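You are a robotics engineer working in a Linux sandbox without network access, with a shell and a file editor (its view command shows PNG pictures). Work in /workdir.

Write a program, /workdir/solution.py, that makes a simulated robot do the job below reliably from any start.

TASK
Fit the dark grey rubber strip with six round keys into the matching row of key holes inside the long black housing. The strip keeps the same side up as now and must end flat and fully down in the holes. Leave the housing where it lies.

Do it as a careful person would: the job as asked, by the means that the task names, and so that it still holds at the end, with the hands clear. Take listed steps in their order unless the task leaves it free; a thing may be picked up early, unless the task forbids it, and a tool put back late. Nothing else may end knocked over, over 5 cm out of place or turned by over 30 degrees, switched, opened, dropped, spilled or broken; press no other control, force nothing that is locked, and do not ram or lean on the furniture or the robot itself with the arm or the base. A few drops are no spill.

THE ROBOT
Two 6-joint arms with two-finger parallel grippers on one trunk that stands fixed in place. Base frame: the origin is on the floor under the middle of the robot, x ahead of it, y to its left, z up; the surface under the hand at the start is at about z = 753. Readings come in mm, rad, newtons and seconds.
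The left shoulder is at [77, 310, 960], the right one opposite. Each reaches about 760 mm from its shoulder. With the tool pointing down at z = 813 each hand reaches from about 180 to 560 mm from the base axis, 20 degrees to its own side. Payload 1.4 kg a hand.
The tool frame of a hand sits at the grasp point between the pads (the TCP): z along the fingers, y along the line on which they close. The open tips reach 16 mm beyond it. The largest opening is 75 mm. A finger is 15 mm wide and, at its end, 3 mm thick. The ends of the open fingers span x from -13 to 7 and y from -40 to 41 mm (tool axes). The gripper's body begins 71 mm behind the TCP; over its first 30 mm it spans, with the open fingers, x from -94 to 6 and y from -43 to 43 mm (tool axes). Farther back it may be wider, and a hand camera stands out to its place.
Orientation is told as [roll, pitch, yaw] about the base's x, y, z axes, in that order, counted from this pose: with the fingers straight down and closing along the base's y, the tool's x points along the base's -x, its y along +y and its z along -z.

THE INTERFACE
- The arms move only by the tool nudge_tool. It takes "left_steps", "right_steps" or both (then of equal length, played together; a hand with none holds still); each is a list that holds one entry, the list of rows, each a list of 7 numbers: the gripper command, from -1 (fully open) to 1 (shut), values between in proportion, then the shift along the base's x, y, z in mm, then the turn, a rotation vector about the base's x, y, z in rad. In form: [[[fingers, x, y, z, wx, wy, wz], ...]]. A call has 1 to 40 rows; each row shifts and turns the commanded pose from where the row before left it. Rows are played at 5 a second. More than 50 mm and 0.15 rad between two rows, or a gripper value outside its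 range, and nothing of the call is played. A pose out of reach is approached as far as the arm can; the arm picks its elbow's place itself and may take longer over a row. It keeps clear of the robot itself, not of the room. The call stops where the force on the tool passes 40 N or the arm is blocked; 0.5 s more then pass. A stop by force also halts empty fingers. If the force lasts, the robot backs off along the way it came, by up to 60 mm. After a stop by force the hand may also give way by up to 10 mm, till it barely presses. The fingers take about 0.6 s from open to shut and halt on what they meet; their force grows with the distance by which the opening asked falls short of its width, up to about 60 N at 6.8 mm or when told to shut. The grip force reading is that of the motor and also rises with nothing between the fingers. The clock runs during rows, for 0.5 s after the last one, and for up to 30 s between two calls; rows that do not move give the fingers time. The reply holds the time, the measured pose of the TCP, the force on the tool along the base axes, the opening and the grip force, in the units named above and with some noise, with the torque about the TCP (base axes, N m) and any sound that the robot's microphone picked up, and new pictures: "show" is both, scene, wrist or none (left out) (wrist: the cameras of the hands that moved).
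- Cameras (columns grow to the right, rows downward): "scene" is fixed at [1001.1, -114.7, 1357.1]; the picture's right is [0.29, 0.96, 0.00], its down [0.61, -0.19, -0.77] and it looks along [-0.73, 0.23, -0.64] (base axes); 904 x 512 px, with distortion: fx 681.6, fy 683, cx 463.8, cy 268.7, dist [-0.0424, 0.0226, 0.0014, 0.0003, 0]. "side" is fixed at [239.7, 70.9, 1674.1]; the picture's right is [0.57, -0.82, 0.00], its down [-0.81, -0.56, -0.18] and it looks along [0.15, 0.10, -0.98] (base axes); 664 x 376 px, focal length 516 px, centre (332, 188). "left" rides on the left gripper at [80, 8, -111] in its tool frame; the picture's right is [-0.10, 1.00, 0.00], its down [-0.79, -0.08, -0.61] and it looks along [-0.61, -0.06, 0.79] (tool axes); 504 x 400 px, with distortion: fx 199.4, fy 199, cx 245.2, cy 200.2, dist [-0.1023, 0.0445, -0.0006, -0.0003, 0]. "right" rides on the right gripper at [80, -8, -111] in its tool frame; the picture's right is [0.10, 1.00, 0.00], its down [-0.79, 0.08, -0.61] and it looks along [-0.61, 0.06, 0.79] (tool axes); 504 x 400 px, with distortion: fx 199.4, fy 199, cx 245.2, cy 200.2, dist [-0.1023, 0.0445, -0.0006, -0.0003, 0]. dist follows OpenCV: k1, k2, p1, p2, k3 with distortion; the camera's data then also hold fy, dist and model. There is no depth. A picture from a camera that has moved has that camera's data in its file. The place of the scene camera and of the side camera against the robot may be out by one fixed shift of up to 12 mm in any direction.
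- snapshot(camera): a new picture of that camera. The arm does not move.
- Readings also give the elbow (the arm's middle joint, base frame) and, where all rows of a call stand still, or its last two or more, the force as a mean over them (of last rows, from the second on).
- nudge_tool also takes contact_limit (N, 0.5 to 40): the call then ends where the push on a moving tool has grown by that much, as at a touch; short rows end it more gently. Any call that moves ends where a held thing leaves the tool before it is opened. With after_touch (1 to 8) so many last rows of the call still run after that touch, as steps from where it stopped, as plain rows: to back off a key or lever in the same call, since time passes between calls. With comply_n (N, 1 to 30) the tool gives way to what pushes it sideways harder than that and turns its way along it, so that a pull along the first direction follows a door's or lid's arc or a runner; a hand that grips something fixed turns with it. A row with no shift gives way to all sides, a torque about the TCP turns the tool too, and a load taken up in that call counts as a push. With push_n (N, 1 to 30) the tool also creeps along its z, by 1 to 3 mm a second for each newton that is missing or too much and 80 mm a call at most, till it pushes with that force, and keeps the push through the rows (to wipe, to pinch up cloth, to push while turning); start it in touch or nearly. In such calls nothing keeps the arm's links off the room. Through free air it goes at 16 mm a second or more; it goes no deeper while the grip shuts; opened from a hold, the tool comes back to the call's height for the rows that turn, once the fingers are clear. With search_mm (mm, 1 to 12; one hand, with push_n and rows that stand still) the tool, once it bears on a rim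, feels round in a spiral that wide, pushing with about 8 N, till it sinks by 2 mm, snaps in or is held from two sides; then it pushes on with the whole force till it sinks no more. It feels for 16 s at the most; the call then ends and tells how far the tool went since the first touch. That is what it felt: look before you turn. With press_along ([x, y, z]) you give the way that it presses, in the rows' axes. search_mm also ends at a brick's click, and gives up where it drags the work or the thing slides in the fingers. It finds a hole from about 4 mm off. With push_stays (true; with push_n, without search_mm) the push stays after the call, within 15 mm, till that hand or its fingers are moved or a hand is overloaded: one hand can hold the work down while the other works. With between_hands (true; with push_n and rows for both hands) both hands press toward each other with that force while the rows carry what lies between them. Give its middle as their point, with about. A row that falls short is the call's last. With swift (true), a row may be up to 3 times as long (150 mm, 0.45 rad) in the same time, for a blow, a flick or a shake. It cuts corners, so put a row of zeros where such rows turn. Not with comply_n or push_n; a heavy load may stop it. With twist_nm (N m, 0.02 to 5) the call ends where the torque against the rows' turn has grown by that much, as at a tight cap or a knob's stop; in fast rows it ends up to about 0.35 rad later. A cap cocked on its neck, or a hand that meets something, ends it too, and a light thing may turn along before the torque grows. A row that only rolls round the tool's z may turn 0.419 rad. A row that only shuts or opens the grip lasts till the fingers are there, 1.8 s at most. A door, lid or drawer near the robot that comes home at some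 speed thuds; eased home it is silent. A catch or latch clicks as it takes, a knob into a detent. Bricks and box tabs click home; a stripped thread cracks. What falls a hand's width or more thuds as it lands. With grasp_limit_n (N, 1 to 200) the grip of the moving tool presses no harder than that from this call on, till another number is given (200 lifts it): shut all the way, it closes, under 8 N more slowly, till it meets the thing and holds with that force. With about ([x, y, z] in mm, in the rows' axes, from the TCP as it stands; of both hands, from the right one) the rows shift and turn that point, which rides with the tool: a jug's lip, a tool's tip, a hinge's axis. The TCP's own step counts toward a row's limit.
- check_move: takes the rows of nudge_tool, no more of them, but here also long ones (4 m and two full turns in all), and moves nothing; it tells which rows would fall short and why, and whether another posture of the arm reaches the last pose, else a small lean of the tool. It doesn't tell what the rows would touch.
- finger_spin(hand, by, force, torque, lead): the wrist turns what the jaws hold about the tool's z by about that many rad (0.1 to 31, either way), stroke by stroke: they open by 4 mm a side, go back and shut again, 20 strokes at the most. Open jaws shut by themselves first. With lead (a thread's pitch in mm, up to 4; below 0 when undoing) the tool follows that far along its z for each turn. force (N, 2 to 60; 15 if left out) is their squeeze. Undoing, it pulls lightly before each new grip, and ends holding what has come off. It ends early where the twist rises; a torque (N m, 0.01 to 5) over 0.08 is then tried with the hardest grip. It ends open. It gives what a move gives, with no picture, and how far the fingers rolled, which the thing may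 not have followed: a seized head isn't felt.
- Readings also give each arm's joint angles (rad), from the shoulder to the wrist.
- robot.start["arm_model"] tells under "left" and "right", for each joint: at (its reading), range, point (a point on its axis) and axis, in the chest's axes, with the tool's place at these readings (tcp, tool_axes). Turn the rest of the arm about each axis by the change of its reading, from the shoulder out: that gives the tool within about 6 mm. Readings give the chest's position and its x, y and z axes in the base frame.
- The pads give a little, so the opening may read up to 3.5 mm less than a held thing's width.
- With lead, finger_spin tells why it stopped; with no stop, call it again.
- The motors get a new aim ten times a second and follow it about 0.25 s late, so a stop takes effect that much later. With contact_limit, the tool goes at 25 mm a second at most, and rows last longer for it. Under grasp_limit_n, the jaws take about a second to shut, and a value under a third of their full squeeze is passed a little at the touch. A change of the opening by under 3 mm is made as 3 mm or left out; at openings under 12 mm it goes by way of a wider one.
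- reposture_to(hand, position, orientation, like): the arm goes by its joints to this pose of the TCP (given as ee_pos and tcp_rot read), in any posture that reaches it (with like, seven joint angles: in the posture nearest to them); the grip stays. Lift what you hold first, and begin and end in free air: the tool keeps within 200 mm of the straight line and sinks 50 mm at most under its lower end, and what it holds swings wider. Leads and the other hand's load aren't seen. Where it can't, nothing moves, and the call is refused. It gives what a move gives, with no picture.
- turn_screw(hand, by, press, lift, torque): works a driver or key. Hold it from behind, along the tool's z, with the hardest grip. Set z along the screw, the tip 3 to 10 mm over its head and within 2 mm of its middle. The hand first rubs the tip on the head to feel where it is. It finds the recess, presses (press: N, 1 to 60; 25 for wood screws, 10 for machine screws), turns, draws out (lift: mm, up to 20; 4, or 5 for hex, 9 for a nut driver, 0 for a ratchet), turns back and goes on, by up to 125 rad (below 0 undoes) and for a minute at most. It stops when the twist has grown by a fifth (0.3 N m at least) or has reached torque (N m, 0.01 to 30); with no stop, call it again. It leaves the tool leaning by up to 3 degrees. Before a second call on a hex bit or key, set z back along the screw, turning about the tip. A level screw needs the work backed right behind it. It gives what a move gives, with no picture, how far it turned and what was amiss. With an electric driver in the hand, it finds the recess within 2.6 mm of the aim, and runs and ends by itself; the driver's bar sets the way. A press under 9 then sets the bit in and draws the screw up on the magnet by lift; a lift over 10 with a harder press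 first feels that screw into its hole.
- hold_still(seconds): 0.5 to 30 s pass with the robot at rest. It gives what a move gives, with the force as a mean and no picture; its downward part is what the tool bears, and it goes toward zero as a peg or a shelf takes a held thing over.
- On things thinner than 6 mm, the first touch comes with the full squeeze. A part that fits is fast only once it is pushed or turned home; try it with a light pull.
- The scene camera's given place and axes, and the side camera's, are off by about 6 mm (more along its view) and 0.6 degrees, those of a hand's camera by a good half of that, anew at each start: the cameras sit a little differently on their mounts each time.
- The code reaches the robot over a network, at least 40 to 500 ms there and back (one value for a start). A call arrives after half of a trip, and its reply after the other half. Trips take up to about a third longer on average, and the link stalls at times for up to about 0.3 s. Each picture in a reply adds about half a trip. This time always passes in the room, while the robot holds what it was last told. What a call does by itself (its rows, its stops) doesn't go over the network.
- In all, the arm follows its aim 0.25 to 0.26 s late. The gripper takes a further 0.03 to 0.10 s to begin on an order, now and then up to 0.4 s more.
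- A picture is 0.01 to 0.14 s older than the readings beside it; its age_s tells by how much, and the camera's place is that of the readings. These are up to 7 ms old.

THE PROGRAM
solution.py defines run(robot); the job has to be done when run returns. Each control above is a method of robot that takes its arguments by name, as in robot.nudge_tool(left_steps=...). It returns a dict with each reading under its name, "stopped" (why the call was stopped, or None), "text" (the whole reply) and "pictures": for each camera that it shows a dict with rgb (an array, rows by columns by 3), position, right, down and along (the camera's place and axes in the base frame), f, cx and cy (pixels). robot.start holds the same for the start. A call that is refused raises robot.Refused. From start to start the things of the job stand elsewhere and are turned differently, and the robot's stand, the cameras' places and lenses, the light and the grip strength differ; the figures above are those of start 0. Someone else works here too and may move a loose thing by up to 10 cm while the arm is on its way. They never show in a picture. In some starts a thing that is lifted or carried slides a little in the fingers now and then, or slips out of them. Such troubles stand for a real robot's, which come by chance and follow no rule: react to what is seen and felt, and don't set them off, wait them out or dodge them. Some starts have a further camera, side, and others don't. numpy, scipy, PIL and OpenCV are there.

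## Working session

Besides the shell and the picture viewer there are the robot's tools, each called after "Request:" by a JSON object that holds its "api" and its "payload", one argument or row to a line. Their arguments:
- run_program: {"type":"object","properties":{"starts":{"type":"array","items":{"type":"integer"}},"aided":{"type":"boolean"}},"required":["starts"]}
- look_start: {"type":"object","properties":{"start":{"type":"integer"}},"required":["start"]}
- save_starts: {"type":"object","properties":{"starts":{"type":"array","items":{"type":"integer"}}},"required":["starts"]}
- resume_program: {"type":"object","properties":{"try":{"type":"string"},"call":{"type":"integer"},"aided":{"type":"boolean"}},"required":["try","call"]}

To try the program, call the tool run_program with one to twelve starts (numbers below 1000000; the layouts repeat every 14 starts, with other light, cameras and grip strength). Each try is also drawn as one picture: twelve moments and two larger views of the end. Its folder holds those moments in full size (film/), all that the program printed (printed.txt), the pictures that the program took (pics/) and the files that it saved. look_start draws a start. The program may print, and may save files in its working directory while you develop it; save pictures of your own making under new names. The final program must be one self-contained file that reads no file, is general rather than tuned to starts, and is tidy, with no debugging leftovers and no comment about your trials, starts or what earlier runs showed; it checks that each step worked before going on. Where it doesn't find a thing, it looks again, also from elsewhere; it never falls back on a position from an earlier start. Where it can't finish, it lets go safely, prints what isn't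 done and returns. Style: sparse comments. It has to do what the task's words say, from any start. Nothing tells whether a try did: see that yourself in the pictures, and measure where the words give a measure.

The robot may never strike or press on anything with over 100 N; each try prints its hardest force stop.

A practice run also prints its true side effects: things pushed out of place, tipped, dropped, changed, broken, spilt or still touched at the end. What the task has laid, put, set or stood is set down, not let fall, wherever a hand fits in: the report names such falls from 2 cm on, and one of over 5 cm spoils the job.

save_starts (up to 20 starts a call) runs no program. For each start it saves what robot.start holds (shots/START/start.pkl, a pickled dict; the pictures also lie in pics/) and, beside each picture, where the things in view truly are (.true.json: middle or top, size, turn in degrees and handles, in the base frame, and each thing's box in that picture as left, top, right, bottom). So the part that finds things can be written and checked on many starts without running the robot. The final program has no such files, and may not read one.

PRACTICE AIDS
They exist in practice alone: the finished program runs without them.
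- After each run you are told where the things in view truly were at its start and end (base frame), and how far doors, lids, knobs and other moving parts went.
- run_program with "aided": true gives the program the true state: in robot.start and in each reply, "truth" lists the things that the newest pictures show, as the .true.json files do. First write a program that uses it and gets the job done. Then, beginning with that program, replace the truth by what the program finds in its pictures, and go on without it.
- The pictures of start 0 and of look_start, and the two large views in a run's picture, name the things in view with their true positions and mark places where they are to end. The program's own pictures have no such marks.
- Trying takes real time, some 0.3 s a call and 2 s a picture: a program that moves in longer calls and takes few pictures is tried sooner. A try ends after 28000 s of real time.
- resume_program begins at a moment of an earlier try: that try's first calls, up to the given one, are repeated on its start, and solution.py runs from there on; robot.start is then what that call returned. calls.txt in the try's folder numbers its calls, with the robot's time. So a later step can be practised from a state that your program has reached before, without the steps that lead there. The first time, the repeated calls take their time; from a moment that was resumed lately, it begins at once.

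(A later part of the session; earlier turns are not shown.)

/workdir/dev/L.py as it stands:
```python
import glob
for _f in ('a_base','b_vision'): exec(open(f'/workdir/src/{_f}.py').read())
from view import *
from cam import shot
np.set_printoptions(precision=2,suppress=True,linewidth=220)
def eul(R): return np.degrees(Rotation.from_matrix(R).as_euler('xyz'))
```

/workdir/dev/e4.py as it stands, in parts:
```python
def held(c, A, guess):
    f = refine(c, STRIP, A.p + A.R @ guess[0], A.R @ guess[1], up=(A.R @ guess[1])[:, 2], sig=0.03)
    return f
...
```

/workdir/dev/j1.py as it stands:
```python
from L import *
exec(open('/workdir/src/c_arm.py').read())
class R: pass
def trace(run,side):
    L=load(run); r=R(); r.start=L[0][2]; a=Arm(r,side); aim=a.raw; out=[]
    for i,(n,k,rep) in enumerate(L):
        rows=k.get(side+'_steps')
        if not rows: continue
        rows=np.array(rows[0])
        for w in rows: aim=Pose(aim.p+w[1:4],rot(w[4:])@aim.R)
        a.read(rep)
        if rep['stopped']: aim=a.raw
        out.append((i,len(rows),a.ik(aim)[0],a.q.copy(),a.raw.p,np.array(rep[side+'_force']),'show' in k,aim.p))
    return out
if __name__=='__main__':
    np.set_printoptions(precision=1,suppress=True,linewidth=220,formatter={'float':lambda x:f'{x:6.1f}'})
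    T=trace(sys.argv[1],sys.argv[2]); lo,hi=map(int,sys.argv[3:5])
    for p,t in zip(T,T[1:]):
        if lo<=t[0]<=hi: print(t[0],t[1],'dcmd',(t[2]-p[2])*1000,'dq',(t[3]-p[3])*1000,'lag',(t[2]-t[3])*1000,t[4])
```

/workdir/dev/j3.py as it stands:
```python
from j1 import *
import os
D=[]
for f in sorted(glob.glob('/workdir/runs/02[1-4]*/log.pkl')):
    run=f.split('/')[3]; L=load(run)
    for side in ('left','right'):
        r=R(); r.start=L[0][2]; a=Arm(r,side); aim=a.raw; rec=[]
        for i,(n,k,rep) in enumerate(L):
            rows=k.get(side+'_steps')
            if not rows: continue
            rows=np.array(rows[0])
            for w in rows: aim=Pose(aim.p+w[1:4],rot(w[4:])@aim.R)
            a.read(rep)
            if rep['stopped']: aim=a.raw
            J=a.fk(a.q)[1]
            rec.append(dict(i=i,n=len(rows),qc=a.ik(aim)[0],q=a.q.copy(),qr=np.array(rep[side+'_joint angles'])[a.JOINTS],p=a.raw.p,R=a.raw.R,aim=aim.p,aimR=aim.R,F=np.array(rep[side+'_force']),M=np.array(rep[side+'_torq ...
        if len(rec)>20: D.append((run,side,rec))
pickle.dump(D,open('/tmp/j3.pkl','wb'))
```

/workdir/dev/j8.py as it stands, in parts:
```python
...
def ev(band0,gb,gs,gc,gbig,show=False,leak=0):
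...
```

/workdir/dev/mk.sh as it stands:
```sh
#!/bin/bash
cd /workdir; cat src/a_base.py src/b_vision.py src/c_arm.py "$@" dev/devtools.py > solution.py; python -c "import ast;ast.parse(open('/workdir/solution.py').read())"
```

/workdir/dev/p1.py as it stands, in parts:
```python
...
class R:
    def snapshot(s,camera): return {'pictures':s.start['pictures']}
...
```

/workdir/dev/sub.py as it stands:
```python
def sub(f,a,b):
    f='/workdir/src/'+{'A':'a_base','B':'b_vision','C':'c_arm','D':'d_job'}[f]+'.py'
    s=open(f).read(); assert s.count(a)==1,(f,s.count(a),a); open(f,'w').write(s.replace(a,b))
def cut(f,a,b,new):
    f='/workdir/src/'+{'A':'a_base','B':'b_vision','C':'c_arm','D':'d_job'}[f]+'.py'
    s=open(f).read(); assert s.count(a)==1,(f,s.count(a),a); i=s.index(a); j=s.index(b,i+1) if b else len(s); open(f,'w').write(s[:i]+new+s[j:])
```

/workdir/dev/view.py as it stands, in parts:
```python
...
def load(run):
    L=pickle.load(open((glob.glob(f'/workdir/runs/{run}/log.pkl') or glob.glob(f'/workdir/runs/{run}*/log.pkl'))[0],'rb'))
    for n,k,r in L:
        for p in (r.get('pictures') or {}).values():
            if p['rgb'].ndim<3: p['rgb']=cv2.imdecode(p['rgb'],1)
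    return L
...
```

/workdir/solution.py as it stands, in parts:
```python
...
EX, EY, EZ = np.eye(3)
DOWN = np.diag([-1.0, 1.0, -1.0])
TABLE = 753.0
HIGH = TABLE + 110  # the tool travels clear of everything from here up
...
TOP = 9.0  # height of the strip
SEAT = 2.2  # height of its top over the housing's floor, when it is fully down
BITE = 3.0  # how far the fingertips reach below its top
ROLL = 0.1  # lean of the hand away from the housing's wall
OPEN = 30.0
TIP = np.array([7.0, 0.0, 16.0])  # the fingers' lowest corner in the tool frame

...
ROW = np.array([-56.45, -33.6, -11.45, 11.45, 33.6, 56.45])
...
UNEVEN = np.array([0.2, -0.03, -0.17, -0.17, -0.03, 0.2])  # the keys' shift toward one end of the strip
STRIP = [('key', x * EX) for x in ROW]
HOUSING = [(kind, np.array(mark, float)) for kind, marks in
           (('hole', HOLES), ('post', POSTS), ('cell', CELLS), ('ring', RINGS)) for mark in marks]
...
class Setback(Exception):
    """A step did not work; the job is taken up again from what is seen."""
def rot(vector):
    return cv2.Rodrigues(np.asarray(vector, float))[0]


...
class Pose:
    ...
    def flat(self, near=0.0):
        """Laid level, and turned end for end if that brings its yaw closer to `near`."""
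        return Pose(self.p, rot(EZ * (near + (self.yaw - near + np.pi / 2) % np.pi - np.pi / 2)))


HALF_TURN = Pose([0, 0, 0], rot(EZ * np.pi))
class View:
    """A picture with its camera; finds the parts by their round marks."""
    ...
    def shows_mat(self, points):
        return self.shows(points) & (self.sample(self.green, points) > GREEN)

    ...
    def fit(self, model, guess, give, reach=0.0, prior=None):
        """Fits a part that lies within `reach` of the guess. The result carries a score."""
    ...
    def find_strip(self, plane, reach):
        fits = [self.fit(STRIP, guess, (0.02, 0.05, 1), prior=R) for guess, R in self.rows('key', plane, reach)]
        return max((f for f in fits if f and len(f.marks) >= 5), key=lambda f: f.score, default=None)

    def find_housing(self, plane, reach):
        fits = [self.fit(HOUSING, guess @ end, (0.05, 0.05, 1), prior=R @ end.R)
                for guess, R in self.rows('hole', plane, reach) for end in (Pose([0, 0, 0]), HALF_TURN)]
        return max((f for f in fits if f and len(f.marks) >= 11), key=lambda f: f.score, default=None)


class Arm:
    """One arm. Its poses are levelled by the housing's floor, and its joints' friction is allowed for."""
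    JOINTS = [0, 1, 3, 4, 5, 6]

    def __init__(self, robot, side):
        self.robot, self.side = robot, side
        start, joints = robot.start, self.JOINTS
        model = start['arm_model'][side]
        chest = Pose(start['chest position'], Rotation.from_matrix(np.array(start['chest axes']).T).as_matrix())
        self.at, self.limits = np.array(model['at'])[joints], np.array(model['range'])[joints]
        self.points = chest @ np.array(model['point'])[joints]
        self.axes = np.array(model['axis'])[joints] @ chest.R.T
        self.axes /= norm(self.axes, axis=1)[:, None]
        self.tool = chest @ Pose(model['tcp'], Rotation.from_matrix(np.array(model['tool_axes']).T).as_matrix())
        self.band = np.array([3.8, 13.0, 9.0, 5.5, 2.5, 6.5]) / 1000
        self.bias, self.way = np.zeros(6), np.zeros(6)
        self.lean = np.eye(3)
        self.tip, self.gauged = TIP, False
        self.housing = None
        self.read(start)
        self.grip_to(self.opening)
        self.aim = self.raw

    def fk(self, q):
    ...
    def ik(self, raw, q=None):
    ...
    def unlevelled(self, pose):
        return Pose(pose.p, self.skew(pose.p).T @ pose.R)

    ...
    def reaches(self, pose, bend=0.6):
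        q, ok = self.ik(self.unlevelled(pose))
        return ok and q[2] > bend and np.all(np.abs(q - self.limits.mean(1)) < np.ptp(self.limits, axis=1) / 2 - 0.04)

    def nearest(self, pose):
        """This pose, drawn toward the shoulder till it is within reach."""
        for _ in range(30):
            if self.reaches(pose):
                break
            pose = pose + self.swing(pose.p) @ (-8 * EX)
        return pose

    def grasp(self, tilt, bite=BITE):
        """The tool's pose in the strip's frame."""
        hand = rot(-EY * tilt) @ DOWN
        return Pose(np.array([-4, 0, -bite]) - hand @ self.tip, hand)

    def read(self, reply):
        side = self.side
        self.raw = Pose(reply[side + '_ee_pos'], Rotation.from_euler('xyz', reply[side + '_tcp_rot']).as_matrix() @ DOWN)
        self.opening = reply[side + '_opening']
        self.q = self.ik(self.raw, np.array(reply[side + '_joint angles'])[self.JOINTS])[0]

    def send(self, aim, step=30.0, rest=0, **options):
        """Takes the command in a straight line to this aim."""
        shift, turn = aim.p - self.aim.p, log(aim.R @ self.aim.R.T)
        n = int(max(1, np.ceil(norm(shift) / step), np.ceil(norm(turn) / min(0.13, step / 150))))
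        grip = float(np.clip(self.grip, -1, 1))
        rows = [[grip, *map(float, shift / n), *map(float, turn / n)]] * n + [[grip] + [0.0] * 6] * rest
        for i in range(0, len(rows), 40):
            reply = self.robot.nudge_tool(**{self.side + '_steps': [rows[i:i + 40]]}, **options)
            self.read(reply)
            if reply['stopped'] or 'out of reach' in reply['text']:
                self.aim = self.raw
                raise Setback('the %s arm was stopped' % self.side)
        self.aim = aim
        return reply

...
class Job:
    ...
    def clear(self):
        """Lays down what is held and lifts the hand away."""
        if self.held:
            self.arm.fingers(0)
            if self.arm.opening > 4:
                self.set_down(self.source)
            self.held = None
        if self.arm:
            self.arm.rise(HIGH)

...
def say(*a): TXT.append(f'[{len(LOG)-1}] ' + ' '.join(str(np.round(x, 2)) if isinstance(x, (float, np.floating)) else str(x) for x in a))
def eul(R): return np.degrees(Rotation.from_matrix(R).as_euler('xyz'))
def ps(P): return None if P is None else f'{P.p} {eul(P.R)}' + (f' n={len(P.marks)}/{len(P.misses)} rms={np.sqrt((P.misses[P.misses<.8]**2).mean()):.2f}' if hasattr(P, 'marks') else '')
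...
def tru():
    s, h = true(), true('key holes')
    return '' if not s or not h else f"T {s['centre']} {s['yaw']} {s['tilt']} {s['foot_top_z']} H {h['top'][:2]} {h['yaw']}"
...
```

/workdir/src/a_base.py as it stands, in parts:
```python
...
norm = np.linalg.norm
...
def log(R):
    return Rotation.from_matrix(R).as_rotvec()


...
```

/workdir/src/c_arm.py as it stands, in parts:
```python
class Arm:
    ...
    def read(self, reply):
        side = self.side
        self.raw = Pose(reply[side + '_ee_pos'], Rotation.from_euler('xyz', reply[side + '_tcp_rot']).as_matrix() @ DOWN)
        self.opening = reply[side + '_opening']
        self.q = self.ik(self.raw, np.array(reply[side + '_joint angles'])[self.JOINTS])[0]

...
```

```bash
cd /workdir/dev && sed -i 's/02\[1-4\]\*/0[12][0-9]*/' j3.py && python j3.py && cat > j9.py <<'E'
from L import *
D=pickle.load(open('/tmp/j3.pkl','rb'))
G={}
for run,side,rec in D:
    for a,b in zip(rec,rec[1:]):
        d=norm(b['aim']-a['aim'])
        if b['n']<4 or d>9 or b['p'][2]>800: continue
        kind=('eased' if d>1e-6 else 'still', 'same' if a['g']==b['g'] else 'close' if b['g']>a['g'] else 'open', 'big' if abs(a['op']-b['op'])>5 else 'small')
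        G.setdefault(kind,[]).append(np.r_[b['p']-a['p'],(b['q']-a['q'])[:4]*1000,b['q'][2],(a['qc']-a['q'])[1]*1000])
for k,v in sorted(G.items()):
    v=np.array(v); print(k,len(v),'rms xyz',np.sqrt((v[:,:3]**2).mean(0)),'mean z %.2f'%v[:,2].mean(),'joints',np.sqrt((v[:,3:7]**2).mean(0)))
v=np.array(G[('eased','close','big')]); print(v[np.argsort(v[:,7])][:,[7,2]].T)
v=np.array(G[('still','close','big')]); print(v[np.argsort(v[:,7])][:,[7,2,8]].T)
E
python j9.py
```

```text
('eased', 'close', 'big') 38 rms xyz [0.79 0.73 1.22] mean z 0.03 joints [1.16 2.53 6.48 7.14]
('eased', 'open', 'big') 18 rms xyz [0.51 0.45 0.65] mean z 0.09 joints [0.83 0.93 2.83 3.92]
('eased', 'open', 'small') 11 rms xyz [0.91 0.95 1.12] mean z 0.60 joints [0.47 2.28 4.04 6.57]
('eased', 'same', 'small') 11 rms xyz [1.08 0.64 1.48] mean z -0.25 joints [12.23 23.99 46.75 40.11]
('still', 'close', 'big') 66 rms xyz [0.7  0.66 0.98] mean z -0.11 joints [1.04 2.54 4.78 4.69]
('still', 'close', 'small') 27 rms xyz [0.28 0.46 0.07] mean z 0.01 joints [0.84 0.54 0.92 1.67]
('still', 'open', 'big') 54 rms xyz [0.54 0.59 1.01] mean z -0.23 joints [1.13 3.08 6.11 5.06]
('still', 'open', 'small') 11 rms xyz [0.43 0.32 0.19] mean z 0.05 joints [0.75 0.97 1.69 2.78]
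('still', 'same', 'small') 4 rms xyz [0.25 1.15 1.66] mean z -1.12 joints [1.86 5.04 2.11 2.01]
[[ 0.87  0.88  0.89  0.92  0.93  0.94  0.95  0.95  0.95  0.96  0.97  0.97  0.98  0.99  1.03  1.05  1.07  1.07  1.08  1.09  1.09  1.1   1.12  1.13  1.15  1.22  1.23  1.27  1.33  1.37  1.51  1.56  1.58  1.73  1.85  1.85
   2.07  2.07]
 [-0.1   2.2   0.    0.5   0.6  -0.4   0.7  -2.2  -1.1   0.5   2.8   1.   -0.8  -3.1   1.3  -2.7  -0.5  -0.6  -0.6  -1.1  -0.3   0.4  -0.7  -0.3   0.    2.7  -0.2   0.8   0.4   0.3   2.   -0.9  -0.2   0.3  -0.2   0.4
   0.4   0.  ]]
[[  0.69   0.74   0.82   0.83   0.83   0.96   0.99   1.03   1.08   1.09   1.09   1.1    1.1    1.1    1.11   1.13   1.14   1.15   1.18   1.2    1.2    1.2    1.2    1.21   1.22   1.25   1.26   1.27   1.29   1.29   1.31
    1.33   1.34   1.34   1.35   1.35   1.35   1.36   1.37   1.38   1.38   1.45   1.45   1.45   1.54   1.58   1.59   1.61   1.61   1.61   1.62   1.64   1.64   1.65   1.65   1.73   1.76   1.79   1.84   1.84   1.9    1.97
    2.03   2.03   2.04   2.04]
 [  2.     0.2    1.9    0.    -2.2    0.4   -2.5   -1.2    0.5   -0.1   -1.6   -0.5    0.     1.4    0.3   -0.1    0.5   -0.7   -0.1   -0.1    0.6   -0.5    0.1   -0.1   -0.1   -0.9   -0.1   -1.    -0.6    0.2   -0.1
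   -3.2   -0.2   -1.    -0.1    1.1    0.     1.4   -0.7    0.    -0.2    0.8    0.2    0.3    0.6    3.2    1.2    0.1   -1.6    0.     0.1   -0.3   -0.8    0.    -1.1   -0.2   -0.1   -0.1   -0.5   -1.3   -0.2   -0.2
    0.1   -0.1    0.3   -0.5 ]
 [-13.18 -16.15   0.59   3.34 -15.28  14.84   6.06   9.03 -16.39   6.93  15.04  10.25   4.95 -12.73  12.23   8.49 -15.38  10.42   9.75  12.29 -19.32   8.27 -22.36  14.99  17.31  20.22   9.98  17.2   12.98 -19.68  14.74
   10.87  10.92  14.93   3.65 -16.8   10.82 -16.54  13.14  12.71  12.84 -16.54 -18.38 -18.23  -0.66 -13.6  -17.23 -14.3   10.56   9.92 -14.3    8.6   13.1    7.16 -12.77   9.18  -9.33  13.95  15.13   8.45  -9.5  -12.4
   -5.99   0.09 -11.54 -10.2 ]]
```

```bash
cd /workdir && cat > dev/ins.py <<'E'
import re,sys,glob
num=lambda s:[float(x) for x in re.findall(r'-?\d+\.?\d*',s)]
for f in sorted(sum([glob.glob(f'/workdir/runs/{a}*/log.txt') for a in sys.argv[1:]],[])):
    o=f.split('/')[3][4:]+': '; m=0
    for l in open(f):
        if '] miss' in l: m+=1
        elif '] bite' in l: o+='m%d b%.1f '%(m,num(l)[1]); m=0
        elif '] tip ' in l: o+='tip%.1f '%num(l)[3]
        elif '] direction' in l: o+='dir%.0f '%num(l)[1]
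        elif ' rel ' in l:
            v=num(l.split('fit')[1]); o+='%.1f/%.1f '%(v[0],v[1]) if v[1]<13 else '^'
        elif '] release' in l: v=num(l); o+='REL(%.1f rose %.1f lift %.1f) '%(v[1],v[4],v[5])
        elif '] PLAN' in l: w=l.split(); o+='<%s%.0f%s> '%(w[2][0],float(w[3]),'' if w[4]=='None' else '*')
        elif 'SETBACK' in l: o+='!!['+l.split('SETBACK')[1].strip()+'@%d] '%num(l)[0]
        elif 'STOPPED' in l or 'TEXT' in l or 'NOTE' in l: o+='{'+l.strip()[:70]+'} '
        elif 'Traceback' in l: o+='CRASH '
    print(o)
E
python dev/ins.py 024_start{10,6,2,4,7,8,9,13,5}
```

```text
start10: <r17*> <r17*> tip21.1 m1 b6.8 <r14> tip20.8 m1 b2.8 ^^^^^^^^1.4/11.2 0.6/7.7 1.7/7.5 1.4/6.5 1.3/6.9 0.6/8.7 0.7/5.7 0.5/3.8 REL(17.8 rose 4.9 lift 1.0) 0.6/0.3 
start13: <l8> <l8> tip25.9 m2 b2.0 m3 b2.2 ^^^^^0.8/7.7 1.4/7.3 0.9/6.7 1.0/6.9 1.1/7.6 0.4/8.0 0.6/2.9 REL(17.6 rose 3.2 lift 0.6) 1.2/0.6 
start2: <r8> <r8> !![the strip is not where it was seen@13] <r8*> tip10.2 m9 b3.5 <r8> tip19.8 m5 b3.8 ^^^1.2/6.6 0.3/8.3 1.3/6.2 1.4/6.9 0.9/9.2 1.3/5.9 1.5/3.7 REL(16.1 rose 5.3 lift 0.5) 0.8/0.7 
start4: <l14> <l11> tip17.7 m1 b3.9 ^^^2.3/6.7 1.9/6.6 4.0/12.3 1.7/6.5 1.1/7.0 1.4/10.1 0.9/9.6 0.5/2.6 0.3/3.2 0.8/4.4 REL(17.6 rose 11.1 lift 0.8) 0.1/0.8 
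start5: <r17*> <r11*> tip11.4 m3 b4.1 <r11> tip18.9 m5 b4.2 m3 b4.5 m1 b6.8 !![the strip does not lie right in the hand@107] <r11> tip19.0 m7 b6.0 m6 b2.3 {[153] STOPPED stopped in row 4 (right hand): the held thing left the t} !![the right arm was stopped@153] {[154] STOPPED stopped in row 1 (right hand): the held thing left the t} !![the right arm was stopped@154] <r11> m1 b5.9 m5 b4.4 m1 b4.8 m5 b3.5 ^^1.8/9.4 1.8/9.0 2.0/8.5 0.5/7.3 0.9/1.0 0.8/2.9 0.8/7.0 0.7/5.9 0.8/2.7 0.9/1.1 0.8/1.3 1.3/8.3 3.1/8.4 1.0/6.8 1.2/5.7 0.7/4.6 REL(17.9 rose 5.6 lift 0.7) 1.1/0.2 
start6: <r17*> <r17*> !![the strip is not where it was seen@19] <l26> <l23> tip16.3 m3 b3.5 ^^1.1/9.7 0.5/4.8 3.8/9.9 1.5/8.0 0.9/7.7 0.3/6.6 0.7/4.7 REL(17.7 rose 6.7 lift 1.0) 1.2/0.3 
start7: <r14> <r14> tip14.7 m6 b5.6 m4 b3.9 m2 b3.0 ^^2.8/8.7 0.9/8.1 0.5/5.6 0.4/4.2 REL(17.7 rose 5.3 lift 0.4) 1.0/0.2 
start8: <r8*> <r8*> tip19.0 m3 b6.0 <r8> tip24.9 m3 b4.2 m5 b6.0 m3 b3.0 ^^^1.9/7.3 0.8/9.3 1.2/5.6 0.9/5.1 0.8/2.9 0.4/1.3 0.6/3.3 REL(17.7 rose 4.4 lift -0.0) 0.8/0.2 
start9: <r8> <r8> tip19.4 m5 b3.0 ^^^^0.3/8.4 0.8/4.9 0.9/5.0 1.1/4.8 REL(17.9 rose 4.5 lift 0.2) 1.6/0.1 
```

```bash
cd /workdir && for r in runs/02[1-4]*; do grep -B1 '] bite' $r/log.txt | grep held | sed -E 's/.*held \[ *([-0-9.]+) +([-0-9.]+).*/\2/' | uniq | awk '{printf "%s ", $1} END {printf "| "}'; done; echo; cd dev; python - <<'E'
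exec(open('j8.py').read().split('b0=np')[0])
for b in ([2.8,14,5.5,2.5,3.3,4.5],[2.8,13,7,4,3.3,4.5],[2.8,14,4.5,2,3.3,6]):
  for gb,gs,gc in ((0,.35,0),(.05,.35,0),(.1,.35,0),(0,.25,0),(0,.45,0),(0,.2,.15)):
    print('%.2f'%ev(np.array(b)/1000,gb,gs,gc,.7),end=' ')
  print()
E
```

```text
| 0.4 0.36 | -0.73 | 1.72 1.56 | | -3. | -1.72 | 2.4 2.38 | 1.8 1.76 1.5 | -1.89 -1.98 | 1.67 1.47 | -4. -3.85 | -2.15 -2.28 | 0.19 | 1.94 -2.9 -3.36 -3.17 -2.94 -3.23 -3.29 -3.5 -3.09 -2.92 | -1.7 | 0.42 0.34 0.67 | -0.19 -4.3 -4.11 -4.21 | -0.64 | 
2.09 2.06 2.08 2.09 2.10 2.09 
2.21 2.09 2.09 2.20 2.23 2.21 
2.12 2.07 2.08 2.11 2.13 2.11 
```

```bash
cd /workdir/dev && cp -r ../src src_024 && python - <<'E'
from sub import *
sub('A','BITE = 3.0  # how far the fingertips reach below its top\n','WIDTH = 16.0\nBITE = 3.3  # how far the fingertips reach below its top\n')
sub('A','OPEN = 30.0\n','WIDE, NARROW = 33.0, 21.0  # openings of the fingers\nCARRY = 42.0  # the strip is carried no higher than this\n')
sub('C','''    JOINTS = [0, 1, 3, 4, 5, 6]
''','''    JOINTS = [0, 1, 3, 4, 5, 6]
    FRICTION = np.array([2.8, 14.0, 5.5, 2.5, 3.3, 4.5]) / 1000  # how far each joint trails its command, in rad
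''')
cut('C','        self.band = np.array','        self.read(start)','''        self.sag, self.trim, self.moves = np.zeros(6), np.zeros(6), 0
        self.lean = np.eye(3)
        self.tip = TIP
        self.housing = None
''')
cut('C','    def grasp(','    def read(','''    def grasp(self, tilt, bite=BITE, roll=0.0):
        """The tool's pose in the strip's frame."""
        hand = rot(-EY * tilt) @ DOWN
        return Pose([0, 0, 0], rot(EX * roll)) @ Pose(np.array([-4, 0, -bite]) - hand @ self.tip, hand)

''')
cut('C','    def send(',None,'''    def play(self, rows, **options):
        grip = float(np.clip(self.grip, -1, 1))
        reply = self.robot.nudge_tool(**{self.side + '_steps': [[[grip, *map(float, row)] for row in rows]]}, **options)
        self.read(reply)
        self.halted = reply['stopped'] or 'out of reach' in reply['text']
        if self.halted:
            self.aim = self.raw
        return reply

    def send(self, aim, step=30.0):
        """Takes the command in a straight line to this aim."""
        shift, turn = aim.p - self.aim.p, log(aim.R @ self.aim.R.T)
        n = int(np.clip(np.ceil(max(norm(shift) / step, norm(turn) / min(0.13, step / 150))), 1, 40))
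        self.aim = aim
        self.play([np.r_[shift, turn] / n] * n)
        if self.halted:
            raise Setback('the %s arm was stopped' % self.side)

    def move(self, pose, step=30.0, free=True):
        """Moves the tool itself to this pose. Where it may touch something, a miss is made up only a little."""
        raw = self.unlevelled(pose)
        goal, ok = self.ik(raw)
        if not ok:
            raise Setback('a pose is out of reach')
        back = log(self.raw.R @ raw.R.T)
        share = min(1.0, 15 / max(norm(raw.p - self.raw.p), 200 * norm(back), 1e-6))
        last_leg = goal - self.ik(Pose(raw.p + (self.raw.p - raw.p) * share, rot(back * share) @ raw.R), goal)[0]
        way = np.sign(last_leg) * (np.abs(last_leg) > [0.0005, 0.001, 0.001, 0.002, 0.0015, 0.003])
        middle = self.sag if free else self.sag + self.trim
        lag = np.clip(self.ik(self.aim)[0] - self.q, middle - self.FRICTION, middle + self.FRICTION)
        lead = np.where(way != 0, middle + way * self.FRICTION, lag)
        self.send(self.fk(np.clip(goal + lead, *self.limits.T))[0], step)
        miss = np.clip(goal - self.q, -0.015, 0.015) * (way != 0)
        if free:
            self.moves += 1
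            self.sag, self.trim = np.clip(self.sag + max(0.35, 0.8 / self.moves) * miss, -0.03, 0.03), np.zeros(6)
        else:
            self.trim = np.clip(self.trim + 0.3 * miss, -0.007, 0.007)
        say('      mv', self.raw.p - raw.p, 'bend', self.q[2], self.sag * 1000, self.trim * 1000)

    def rise(self, height, step=30.0):
        for _ in range(5):
            if self.raw.p[2] > height - 4:
                return
            self.move(self.nearest(self.pose + (height - self.raw.p[2]) * EZ), step)
        raise Setback('the %s arm does not rise' % self.side)

    def touch(self, depth):
        """Goes down in short steps till the tool no longer follows."""
        heights = [self.raw.p[2]]
        for _ in range(int(depth / 2) + 4):
            self.send(self.aim + -2 * EZ)
            heights.append(self.raw.p[2])
            if len(heights) > 4 and heights[-5] - heights[-1] < 2.5 and heights[-3] - heights[-1] < 0.9:
                say('touch', np.diff(heights))
                return
        raise Setback('nothing was touched')

    def grip_to(self, opening):
        """Sets the opening that goes with the next move."""
        self.grip = 1 - opening / 37.5

    def fingers(self, opening, rows=5, **options):
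        before = self.raw.p, self.opening  # dev
        self.grip_to(opening)
        self.play(np.zeros((rows, 6)), **options)
        say('fingers', before[1], self.opening, self.raw.p - before[0])

    def look(self):
        return View(self.play(np.zeros((1, 6)), show='wrist')['pictures'][self.side], self.pose @ self.raw.inv)
''')
E
cat > ../src/d_job.py <<'E'


def row_of(housing):
    """The frame of the row of holes, with x away from the robot."""
    return housing if housing.R[0, 0] > 0 else housing @ HALF_TURN


def over_seat(housing, height):
    """The strip with its keys this high over their seat, leaning away from the housing's wall."""
    wall = np.sign(housing.R[0, 0])
    lean = rot(EX * ROLL * wall)
    return row_of(housing) @ Pose((SEAT + height - 7) * EZ + 7 * lean[:, 2] - EY * wall * (height > 15), lean)


def fit_of(strip):
    """For a strip in the row's frame: how far the worse end key is off its hole, and how far above its seat."""
    ends = np.outer(ROW[[0, -1]], EX)
    return norm((strip @ (ends - 7 * EZ) - ends)[:, :2], axis=1).max(), (strip @ ends)[:, 2].max() - SEAT


class Job:
    def __init__(self, robot):
        self.robot = robot
        self.arms = [Arm(robot, 'left'), Arm(robot, 'right')]
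        self.arm = None
        self.housing = None
        self.keys = STRIP
        self.held = None  # the strip in the tool frame, as long as it may be between the fingers
        self.source = None  # where it last lay on the mat
        self.inserter = None  # the arm and tilt that last took it to the housing

    def park(self, arm):
        place = Pose([260, 400 if arm.side == 'left' else -400, 980], DOWN)
        if norm(arm.pose.p - place.p) > 30:
            arm.rise(HIGH)
            arm.move(place)

    def use(self, arm):
        for other in self.arms:
            if other is not arm:
                self.park(other)
        self.arm = arm

    def fixed_views(self):
        for name in ('side', 'scene'):
            if name in self.robot.start['pictures']:
                yield View(self.robot.snapshot(camera=name)['pictures'][name])

    def views(self):
        if self.arm:
            yield self.arm.look()
        yield from self.fixed_views()
        self.use(None)
        yield from self.fixed_views()
        for k, x, y in [(0, 430, 90), (1, 430, -70), (1, 490, -10), (0, 490, 160), (0, 360, 20), (1, 370, -150)]:
            self.use(self.arms[k])
            self.arm.move(self.arm.nearest(Pose([x, y, 900], rot(-EY * 0.2) @ DOWN)))
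            yield self.arm.look()

    def locate(self, name, find):
        height = TABLE + TOP
        for view in self.views():
            pose = find(view, Pose([430, 20, height]), (240, 300))
            if pose:
                eye = view.pose.p
                say('located', name, ps(pose), eye, tru())
                return Pose(eye + (pose.p - eye) * (eye[2] - height) / (eye[2] - pose.p[2]), rot(EZ * pose.yaw))
        raise Setback('the %s was not found' % name)

    def reaching(self, places, tilts, bend=0.9):
        """The arm and the least forward tilt of its fingers that reach all these places."""
        for tilt in np.radians(tilts):
            for arm in sorted(self.arms, key=lambda a: a is not self.arm):
                if all(arm.reaches(place @ arm.grasp(tilt), bend) for place in places):
                    return arm, tilt

    def bare_places(self, strip):
        """Places beside the housing with room for the strip and the fingers; the strip's own place counts as bare."""
        self.use(None)
        views, found = list(self.fixed_views()), []
        room = np.stack(np.broadcast_arrays(np.arange(-60.0, 61, 4), np.arange(-40.0, 41, 4)[:, None], -TOP), -1)
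        for y in (54, -90, 62, -98, 72, -108, 85, -120, 100, -140):
            for x in sorted(range(-96, 97, 12), key=abs):
                place = Pose([*(self.housing @ [x, y, 0])[:2], TABLE + TOP], self.housing.flat().R)
                bare = np.all(np.abs((strip.inv @ place @ room)[..., :2]) < [90, 26], -1)
                for view in views:
                    bare |= view.shows_mat(place @ room)
                if bare.mean() > 0.985:
                    found.append(place)
        return found

    def plan(self, strip, may_relay):
        """Arm and tilt for the insertion, and the move, if any, that first lays the strip within better reach."""
        seat, steep, shallow = over_seat(self.housing, 0), (8, 11, 14, 17), (20, 23, 26, 29, 32)
        direct = self.reaching([strip, seat], steep)
        if may_relay and not direct:
            places = self.bare_places(strip)
            for tilts in (steep, shallow):
                for tilt in steep + shallow[:1]:
                    for place in places:
                        second = self.reaching([place, seat], [tilt], 0.95)
                        first = second and self.reaching([strip, place], tilts, 0.8)
                        if first:
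                            return (*second, (*first, place))
        direct = direct or self.reaching([strip, seat], shallow) or self.reaching([strip, seat], shallow[::-1], 0.6)
        if not direct:
            raise Setback('the strip is out of reach')
        return (*direct, None)

    def measure_housing(self, tilt):
        arm, housing = self.arm, self.housing
        self.housing = None
        arm.grip_to(WIDE)
        for height in (100, 55):
            arm.move(arm.nearest(housing.flat() @ arm.grasp(tilt) + height * EZ))
            view = arm.look()
            seen = view.fit(HOUSING, housing, (0.05, 0.05, 0.05), 15)
            if not seen or len(seen.marks) < 14:
                seen = view.find_housing(Pose(housing.p), 150)
            say('housing', ps(seen))
            if not seen:
                raise Setback('the housing is not where it was seen')
            housing = arm.level(seen)
        arm.housing = self.housing = housing
        say('lean', eul(arm.lean))
        arm.rise(HIGH)

    def see_housing(self, view):
        arm = self.arm
        arm.housing = view.fit(HOUSING, arm.housing, (0.03, 0.01, 0.02), 8)
        if not arm.housing or len(arm.housing.marks) < 8:
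            arm.housing = None
            raise Setback('the housing is not where it was seen')
        self.housing = arm.housing
        return arm.housing

    def see_strip(self, guess, reach):
        view, level = self.arm.look(), guess.flat(guess.yaw)
        strip = view.fit(self.keys, guess, (0.02, 0.1, 1), 10, level.R)
        if not strip or len(strip.marks) < 6:
            found = view.find_strip(Pose(guess.p), reach + 70)
            if found:
                found = found if found.R[:, 0] @ guess.R[:, 0] > 0 else found @ HALF_TURN
                strip = view.fit(self.keys, found, (0.02, 0.1, 1)) or strip
        say('strip', ps(strip), tru())
        if not strip or len(strip.marks) < 5 or norm((strip.p - guess.p)[:2]) > reach:
            raise Setback('the strip is not where it was seen')
        return strip

    def approach(self, strip, hand, lowest):
        """Comes down over the strip. Its uneven keys make it seem to slope and to drift, which tells its ends apart."""
        arm, seen = self.arm, []
        self.keys = STRIP
        for height, reach in ((95, 45), (45, 12), (lowest, 8)):
            arm.move(strip.flat(strip.yaw) @ hand + height * EZ)
            strip = self.see_strip(strip, reach)
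            seen.append((strip, arm.pose.p))
        first, _, last = [pose.inv @ tcp - tcp @ strip.flat(strip.yaw).R for pose, tcp in seen]
        evidence = (first - last) @ [1, 0, 1.5] + 60 * sum(pose.R[2, 0] for pose, _ in seen)
        self.keys = [('key', x * EX) for x in ROW + np.sign(evidence) * UNEVEN]
        say('direction', evidence, (first - last) @ [1, 0, 1.5], tru())
        return strip

    def gauge(self, strip):
        """Learns where the fingertips are, as the camera sees it, by touching the mat beside the strip."""
        arm = self.arm
        arm.touch(30)
        strip = self.see_strip(strip, 6)
        tip = arm.tip + arm.pose.R[2] * (strip.p[2] - TOP - (arm.pose @ arm.tip)[2])
        say('tip', tip)
        if norm(tip - TIP) > 16:
            raise Setback('something is in the way of the fingers')
        arm.tip = tip
        return strip

    def take(self, strip, tilt, bite, slack, roll=0.0):
        """Shuts the fingers on the strip at this bite, trying again till the camera confirms it."""
        arm, width = self.arm, self.arm.opening
        for _ in range(36):
            hand, level = arm.grasp(tilt, bite, roll), strip.flat(strip.yaw)
            miss = level.inv @ (arm.pose @ hand.inv).p
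            say('miss', miss)
            room = (arm.opening - WIDTH) / 2 - 1
            if np.all(np.abs(miss) < [4, min(room + 1, 3), slack]):
                self.held = Pose(arm.pose.inv @ strip.p, arm.grasp(tilt).R.T @ rot(-EY * strip.R[2, 0]))
                arm.fingers(0, rows=9, grasp_limit_n=12)
                gripped = 12 < arm.opening < 18
                if gripped:
                    strip = self.check_grip(arm.look())
                    arm.tip = np.array([arm.tip[0], self.held.p[1], arm.tip[2]])
                    say('bite', self.bite())
                    if abs(self.bite() - bite) < slack:
                        return
                arm.fingers(NARROW if gripped else width)
                self.held = None
            else:
                lined_up = abs(miss[1]) < room or miss[2] < bite - 1.5
                arm.move(level @ hand + (0 if lined_up else bite + 3) * EZ, free=False)
            strip = self.see_strip(strip, 8)
        raise Setback('the fingers did not get the strip by its plate')

    def lift(self):
        arm = self.arm
        arm.rise(arm.pose.p[2] + max(15, self.source.p[2] + CARRY - (arm.pose @ self.held).p[2]), step=12)
        self.check_grip(arm.look())

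    def pick(self, strip, tilt, bite, slack):
        self.arm.grip_to(WIDE)
        strip = self.gauge(self.approach(strip, self.arm.grasp(tilt), 10))
        self.source = strip.flat(strip.yaw)
        self.take(strip, tilt, bite, slack)
        self.lift()

    def bite(self):
        return -(self.held.inv @ self.arm.tip)[2]

    def check_grip(self, view):
        arm = self.arm
        strip = view.fit(self.keys, arm.pose @ self.held, (0.003, 0.1, 0.05), 8)
        say('held', ps(strip and arm.pose.inv @ strip), arm.opening, strip and len(strip.marks), tru())
        if not strip or not 12 < arm.opening < 18:
            raise Setback('the strip does not lie right in the hand')
        self.held = arm.pose.inv @ strip
        return strip

    def set_down(self, place):
        arm = self.arm
        goal = Pose([*place.p[:2], self.source.p[2]], place.R) @ self.held.inv
        arm.rise(goal.p[2] + CARRY, step=12)
        arm.move(arm.nearest(goal + CARRY * EZ), step=20)
        arm.move(arm.nearest(goal + 7 * EZ), step=10)
        arm.touch(24)
        arm.fingers(WIDE)
        self.held = None
        arm.rise(HIGH, step=15)

    def compare(self, view, strip):
        """How the strip fits the holes, both taken from one picture."""
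        rel = row_of(self.see_housing(view)).inv @ strip
        say('   rel', ps(rel), 'fit', np.array(fit_of(rel)), '| H', ps(self.arm.housing))
        return fit_of(rel)

    def hover(self, height):
        arm = self.arm
        arm.move(over_seat(arm.housing, height) @ self.held.inv, step=max(5, height / 2), free=height > 15)
        view = arm.look()
        strip = self.check_grip(view)
        if self.bite() > 4.9:
            raise Setback('the strip has slid in the fingers')
        return self.compare(view, strip)

    def insert(self):
        for height, tolerance in ((CARRY - 3, 3.5), (19, 2.2)):
            if not any(self.hover(height)[0] < tolerance for _ in range(8)):
                raise Setback('the strip could not be lined up')
        self.arm.fingers(0, grasp_limit_n=50)
        height = 8.5
        for _ in range(30):
            off, above = self.hover(height)
            entered = above < 4.8
            # Fingertips nearer to the floor would wedge between the wall and the display's ribs.
            if entered and off < 2 and SEAT + above - self.bite() > 2:
                return
            height = 2.1 + self.bite() / 2 if entered or off < (1.0 if above > 6.2 else 1.5) else 8.5
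        raise Setback('the keys did not enter the holes')

    def release(self):
        """Opens just enough to free the strip, and makes sure that the fingers do not take the housing along."""
        arm = self.arm
        away = rot(arm.housing.R[:, 0] * ROLL) @ EZ
        for width in (17.6, 17.6, 18.0, 18.0):
            arm.fingers(width)
            low, housing = arm.pose, self.see_housing(arm.look())
            for _ in range(4):
                arm.move(arm.pose + 4 * away, step=4, free=False)
                if arm.pose.p[2] > low.p[2] + 3:
                    break
            lifted = self.see_housing(arm.look()).p[2] - housing.p[2]
            say('release', arm.opening, 'rose', arm.pose.p - low.p, 'lifted', lifted, tru())
            if lifted < 0.6 * (arm.pose.p[2] - low.p[2]):
                self.held = None
                arm.move(arm.pose + 28 * away, step=10)
                arm.fingers(WIDE)
                return
            arm.move(low, step=4, free=False)
            arm.fingers(0)
            arm.move(low + 2.5 * away, step=4, free=False)
        raise Setback('the fingers stick in the housing')

    def seated(self):
        view = self.arm.look()
        strip = view.fit(self.keys, row_of(self.see_housing(view)) + SEAT * EZ, (0.003, 0.1, 0.05), 4)
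        say('final', ps(strip), tru())
        if not strip or len(strip.marks) < 5:
            return False
        off, above = self.compare(view, strip)
        return off < 2.5 and above < 1.6

    def inspect(self, arm, tilt):
        self.use(arm)
        if not arm.housing:
            self.measure_housing(tilt)
        arm.grip_to(WIDE)
        arm.move(row_of(arm.housing) @ arm.grasp(tilt) + 48 * EZ)
        return self.seated()

    def take_out(self, strip, arm, tilt):
        """Brings a strip that lies askew in the housing back to the mat."""
        self.use(arm)
        side = (arm.housing.inv @ strip.p)[1]
        roll = ROLL * np.sign(strip.R[:, 0] @ arm.housing.R[:, 0]) * (1 if side > -18 else -1)
        arm.grip_to(NARROW)
        self.take(self.approach(strip, arm.grasp(tilt, roll=roll), 18), tilt, 4.0, 1.4, roll)
        self.lift()
        self.set_down(self.source)

    def clear(self):
        """Lays down what is held and lifts the hand away."""
        if self.held:
            self.arm.fingers(0, rows=9)
            if self.arm.opening > 4 and not self.arm.halted:
                self.set_down(self.source)
            self.held = None
        if self.arm:
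            self.arm.rise(HIGH)

    def fetch(self):
        """Finds the strip and picks it up with the arm that will fit it."""
        may_relay = True
        for _ in range(6):
            strip = self.locate('strip', View.find_strip).flat()
            x, y, _ = self.housing.inv @ strip.p
            if self.inserter and abs(x) < 150 and -58 < y < 22:
                say('NOTE take out', x, y)
                self.take_out(strip, *self.inserter)
                continue
            arm, tilt, relay = self.plan(strip, may_relay)
            say('PLAN', arm.side, np.degrees(tilt), relay and (relay[0].side, np.degrees(relay[1]), relay[2].p))
            if not arm.housing:
                self.use(arm)
                self.measure_housing(tilt)
            elif relay:
                self.use(relay[0])
                self.pick(strip, relay[1], 5.5, 1.8)
                self.set_down(relay[2])
                may_relay = False
            else:
                self.use(arm)
                self.pick(strip, tilt, BITE, 0.75)
                self.inserter = arm, tilt
                return
        raise Setback('the strip could not be picked up')

    def attempt(self):
        self.housing = self.housing or self.locate('housing', View.find_housing)
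        if self.inserter:
            if self.inspect(*self.inserter):
                return
            self.arm.rise(HIGH)
        self.fetch()
        self.insert()
        self.release()
        if not self.seated():
            raise Setback('the strip is not fully down in the holes')


def run(robot):
    job = Job(robot)
    for _ in range(8):
        try:
            job.clear()
            job.attempt()
            outcome = 'The strip is seated.'
            break
        except (Setback, robot.Refused) as setback:
            say('SETBACK', setback)
            outcome = 'The strip is not fitted: %s.' % setback
    try:
        job.clear()
        job.use(None)
    except (Setback, robot.Refused) as setback:
        outcome += ' The hands are not clear: %s.' % setback
    print(outcome)
E
cd ..; dev/mk.sh src/d_job.py; python -m pyflakes solution.py 2>/dev/null | head
```

```text
(no output)
```

```bash
cd /workdir/dev && python - <<'E'
from view import *
L=load('024_start5')
for i in range(151,157): r=L[i][2]; print(i,r['right_opening'],r['right_gripper_force'],r['right_ee_pos'],r['time_s'],r['stopped'],[t['centre'] for t in r.get('truth') or [] if t['name'].startswith('sil')])
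E
```

```text
151 15.6 5.9 [429.7, 48.6, 783.4] 192.2 None [[432.0, 39.0, 759.0]]
152 15.6 6.2 [429.7, 48.7, 783.5] 193.2 None [[432.0, 39.0, 759.0]]
153 0.0 1.2 [431.0, 48.8, 825.2] 195.6 stopped in row 4 (right hand): the held thing left the tool; the commanded pose is now the measured one [[432.0, 39.0, 757.0]]
154 0.0 1.4 [431.3, 49.0, 824.7] 196.8 stopped in row 1 (right hand): the held thing left the tool; the commanded pose is now the measured one [[432.0, 39.0, 757.0]]
155 0.0 1.2 [431.4, 48.8, 824.6] 198.4 None [[432.0, 39.0, 757.0]]
156 0.0 1.5 [432.6, 48.9, 866.3] 199.6 None [[432.0, 39.0, 757.0]]
```

```bash
cd /workdir/dev && python - <<'E'
from sub import *
sub('D',"if self.arm.opening > 4 and not self.arm.halted:","if self.arm.opening > 4:")
cut('C','    def play(','    def move(','''    def play(self, rows, **options):
        grip = float(np.clip(self.grip, -1, 1))
        reply = self.robot.nudge_tool(**{self.side + '_steps': [[[grip, *map(float, row)] for row in rows]]}, **options)
        self.read(reply)
        if reply['stopped'] or 'out of reach' in reply['text']:
            self.aim = self.raw
            if np.any(rows):
                raise Setback('the %s arm was stopped' % self.side)
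        return reply

    def send(self, aim, step=30.0):
        """Takes the command in a straight line to this aim."""
        shift, turn = aim.p - self.aim.p, log(aim.R @ self.aim.R.T)
        n = int(np.clip(np.ceil(max(norm(shift) / step, norm(turn) / min(0.13, step / 150))), 1, 40))
        self.aim = aim
        self.play([np.r_[shift, turn] / n] * n)

''')
E
cd ..; dev/mk.sh src/d_job.py; python - <<'E'
import sys; sys.path.insert(0,'/workdir/dev')
from view import *
import glob
seen=set()
for f in sorted(glob.glob('/workdir/runs/*/log.txt')):
    for l in open(f):
        if 'TEXT' in l or 'STOPPED' in l:
            t=''.join(c for c in l.split(']',1)[1] if not c.isdigit())[:170]
            if t not in seen: seen.add(t); print(f.split('/')[3],l.strip()[:220])
E
```

```text
012_start11 [221] TEXT right hand out of reach, approached as far as the arm can: row 12 (row 12: joint 4 at its end (1 is at the shoulder); short by 5.0 mm and 0.0 rad)
023_start10 [53] TEXT heard: thud, thud
024_start5 [153] STOPPED stopped in row 4 (right hand): the held thing left the tool; the commanded pose is now the measured one
```

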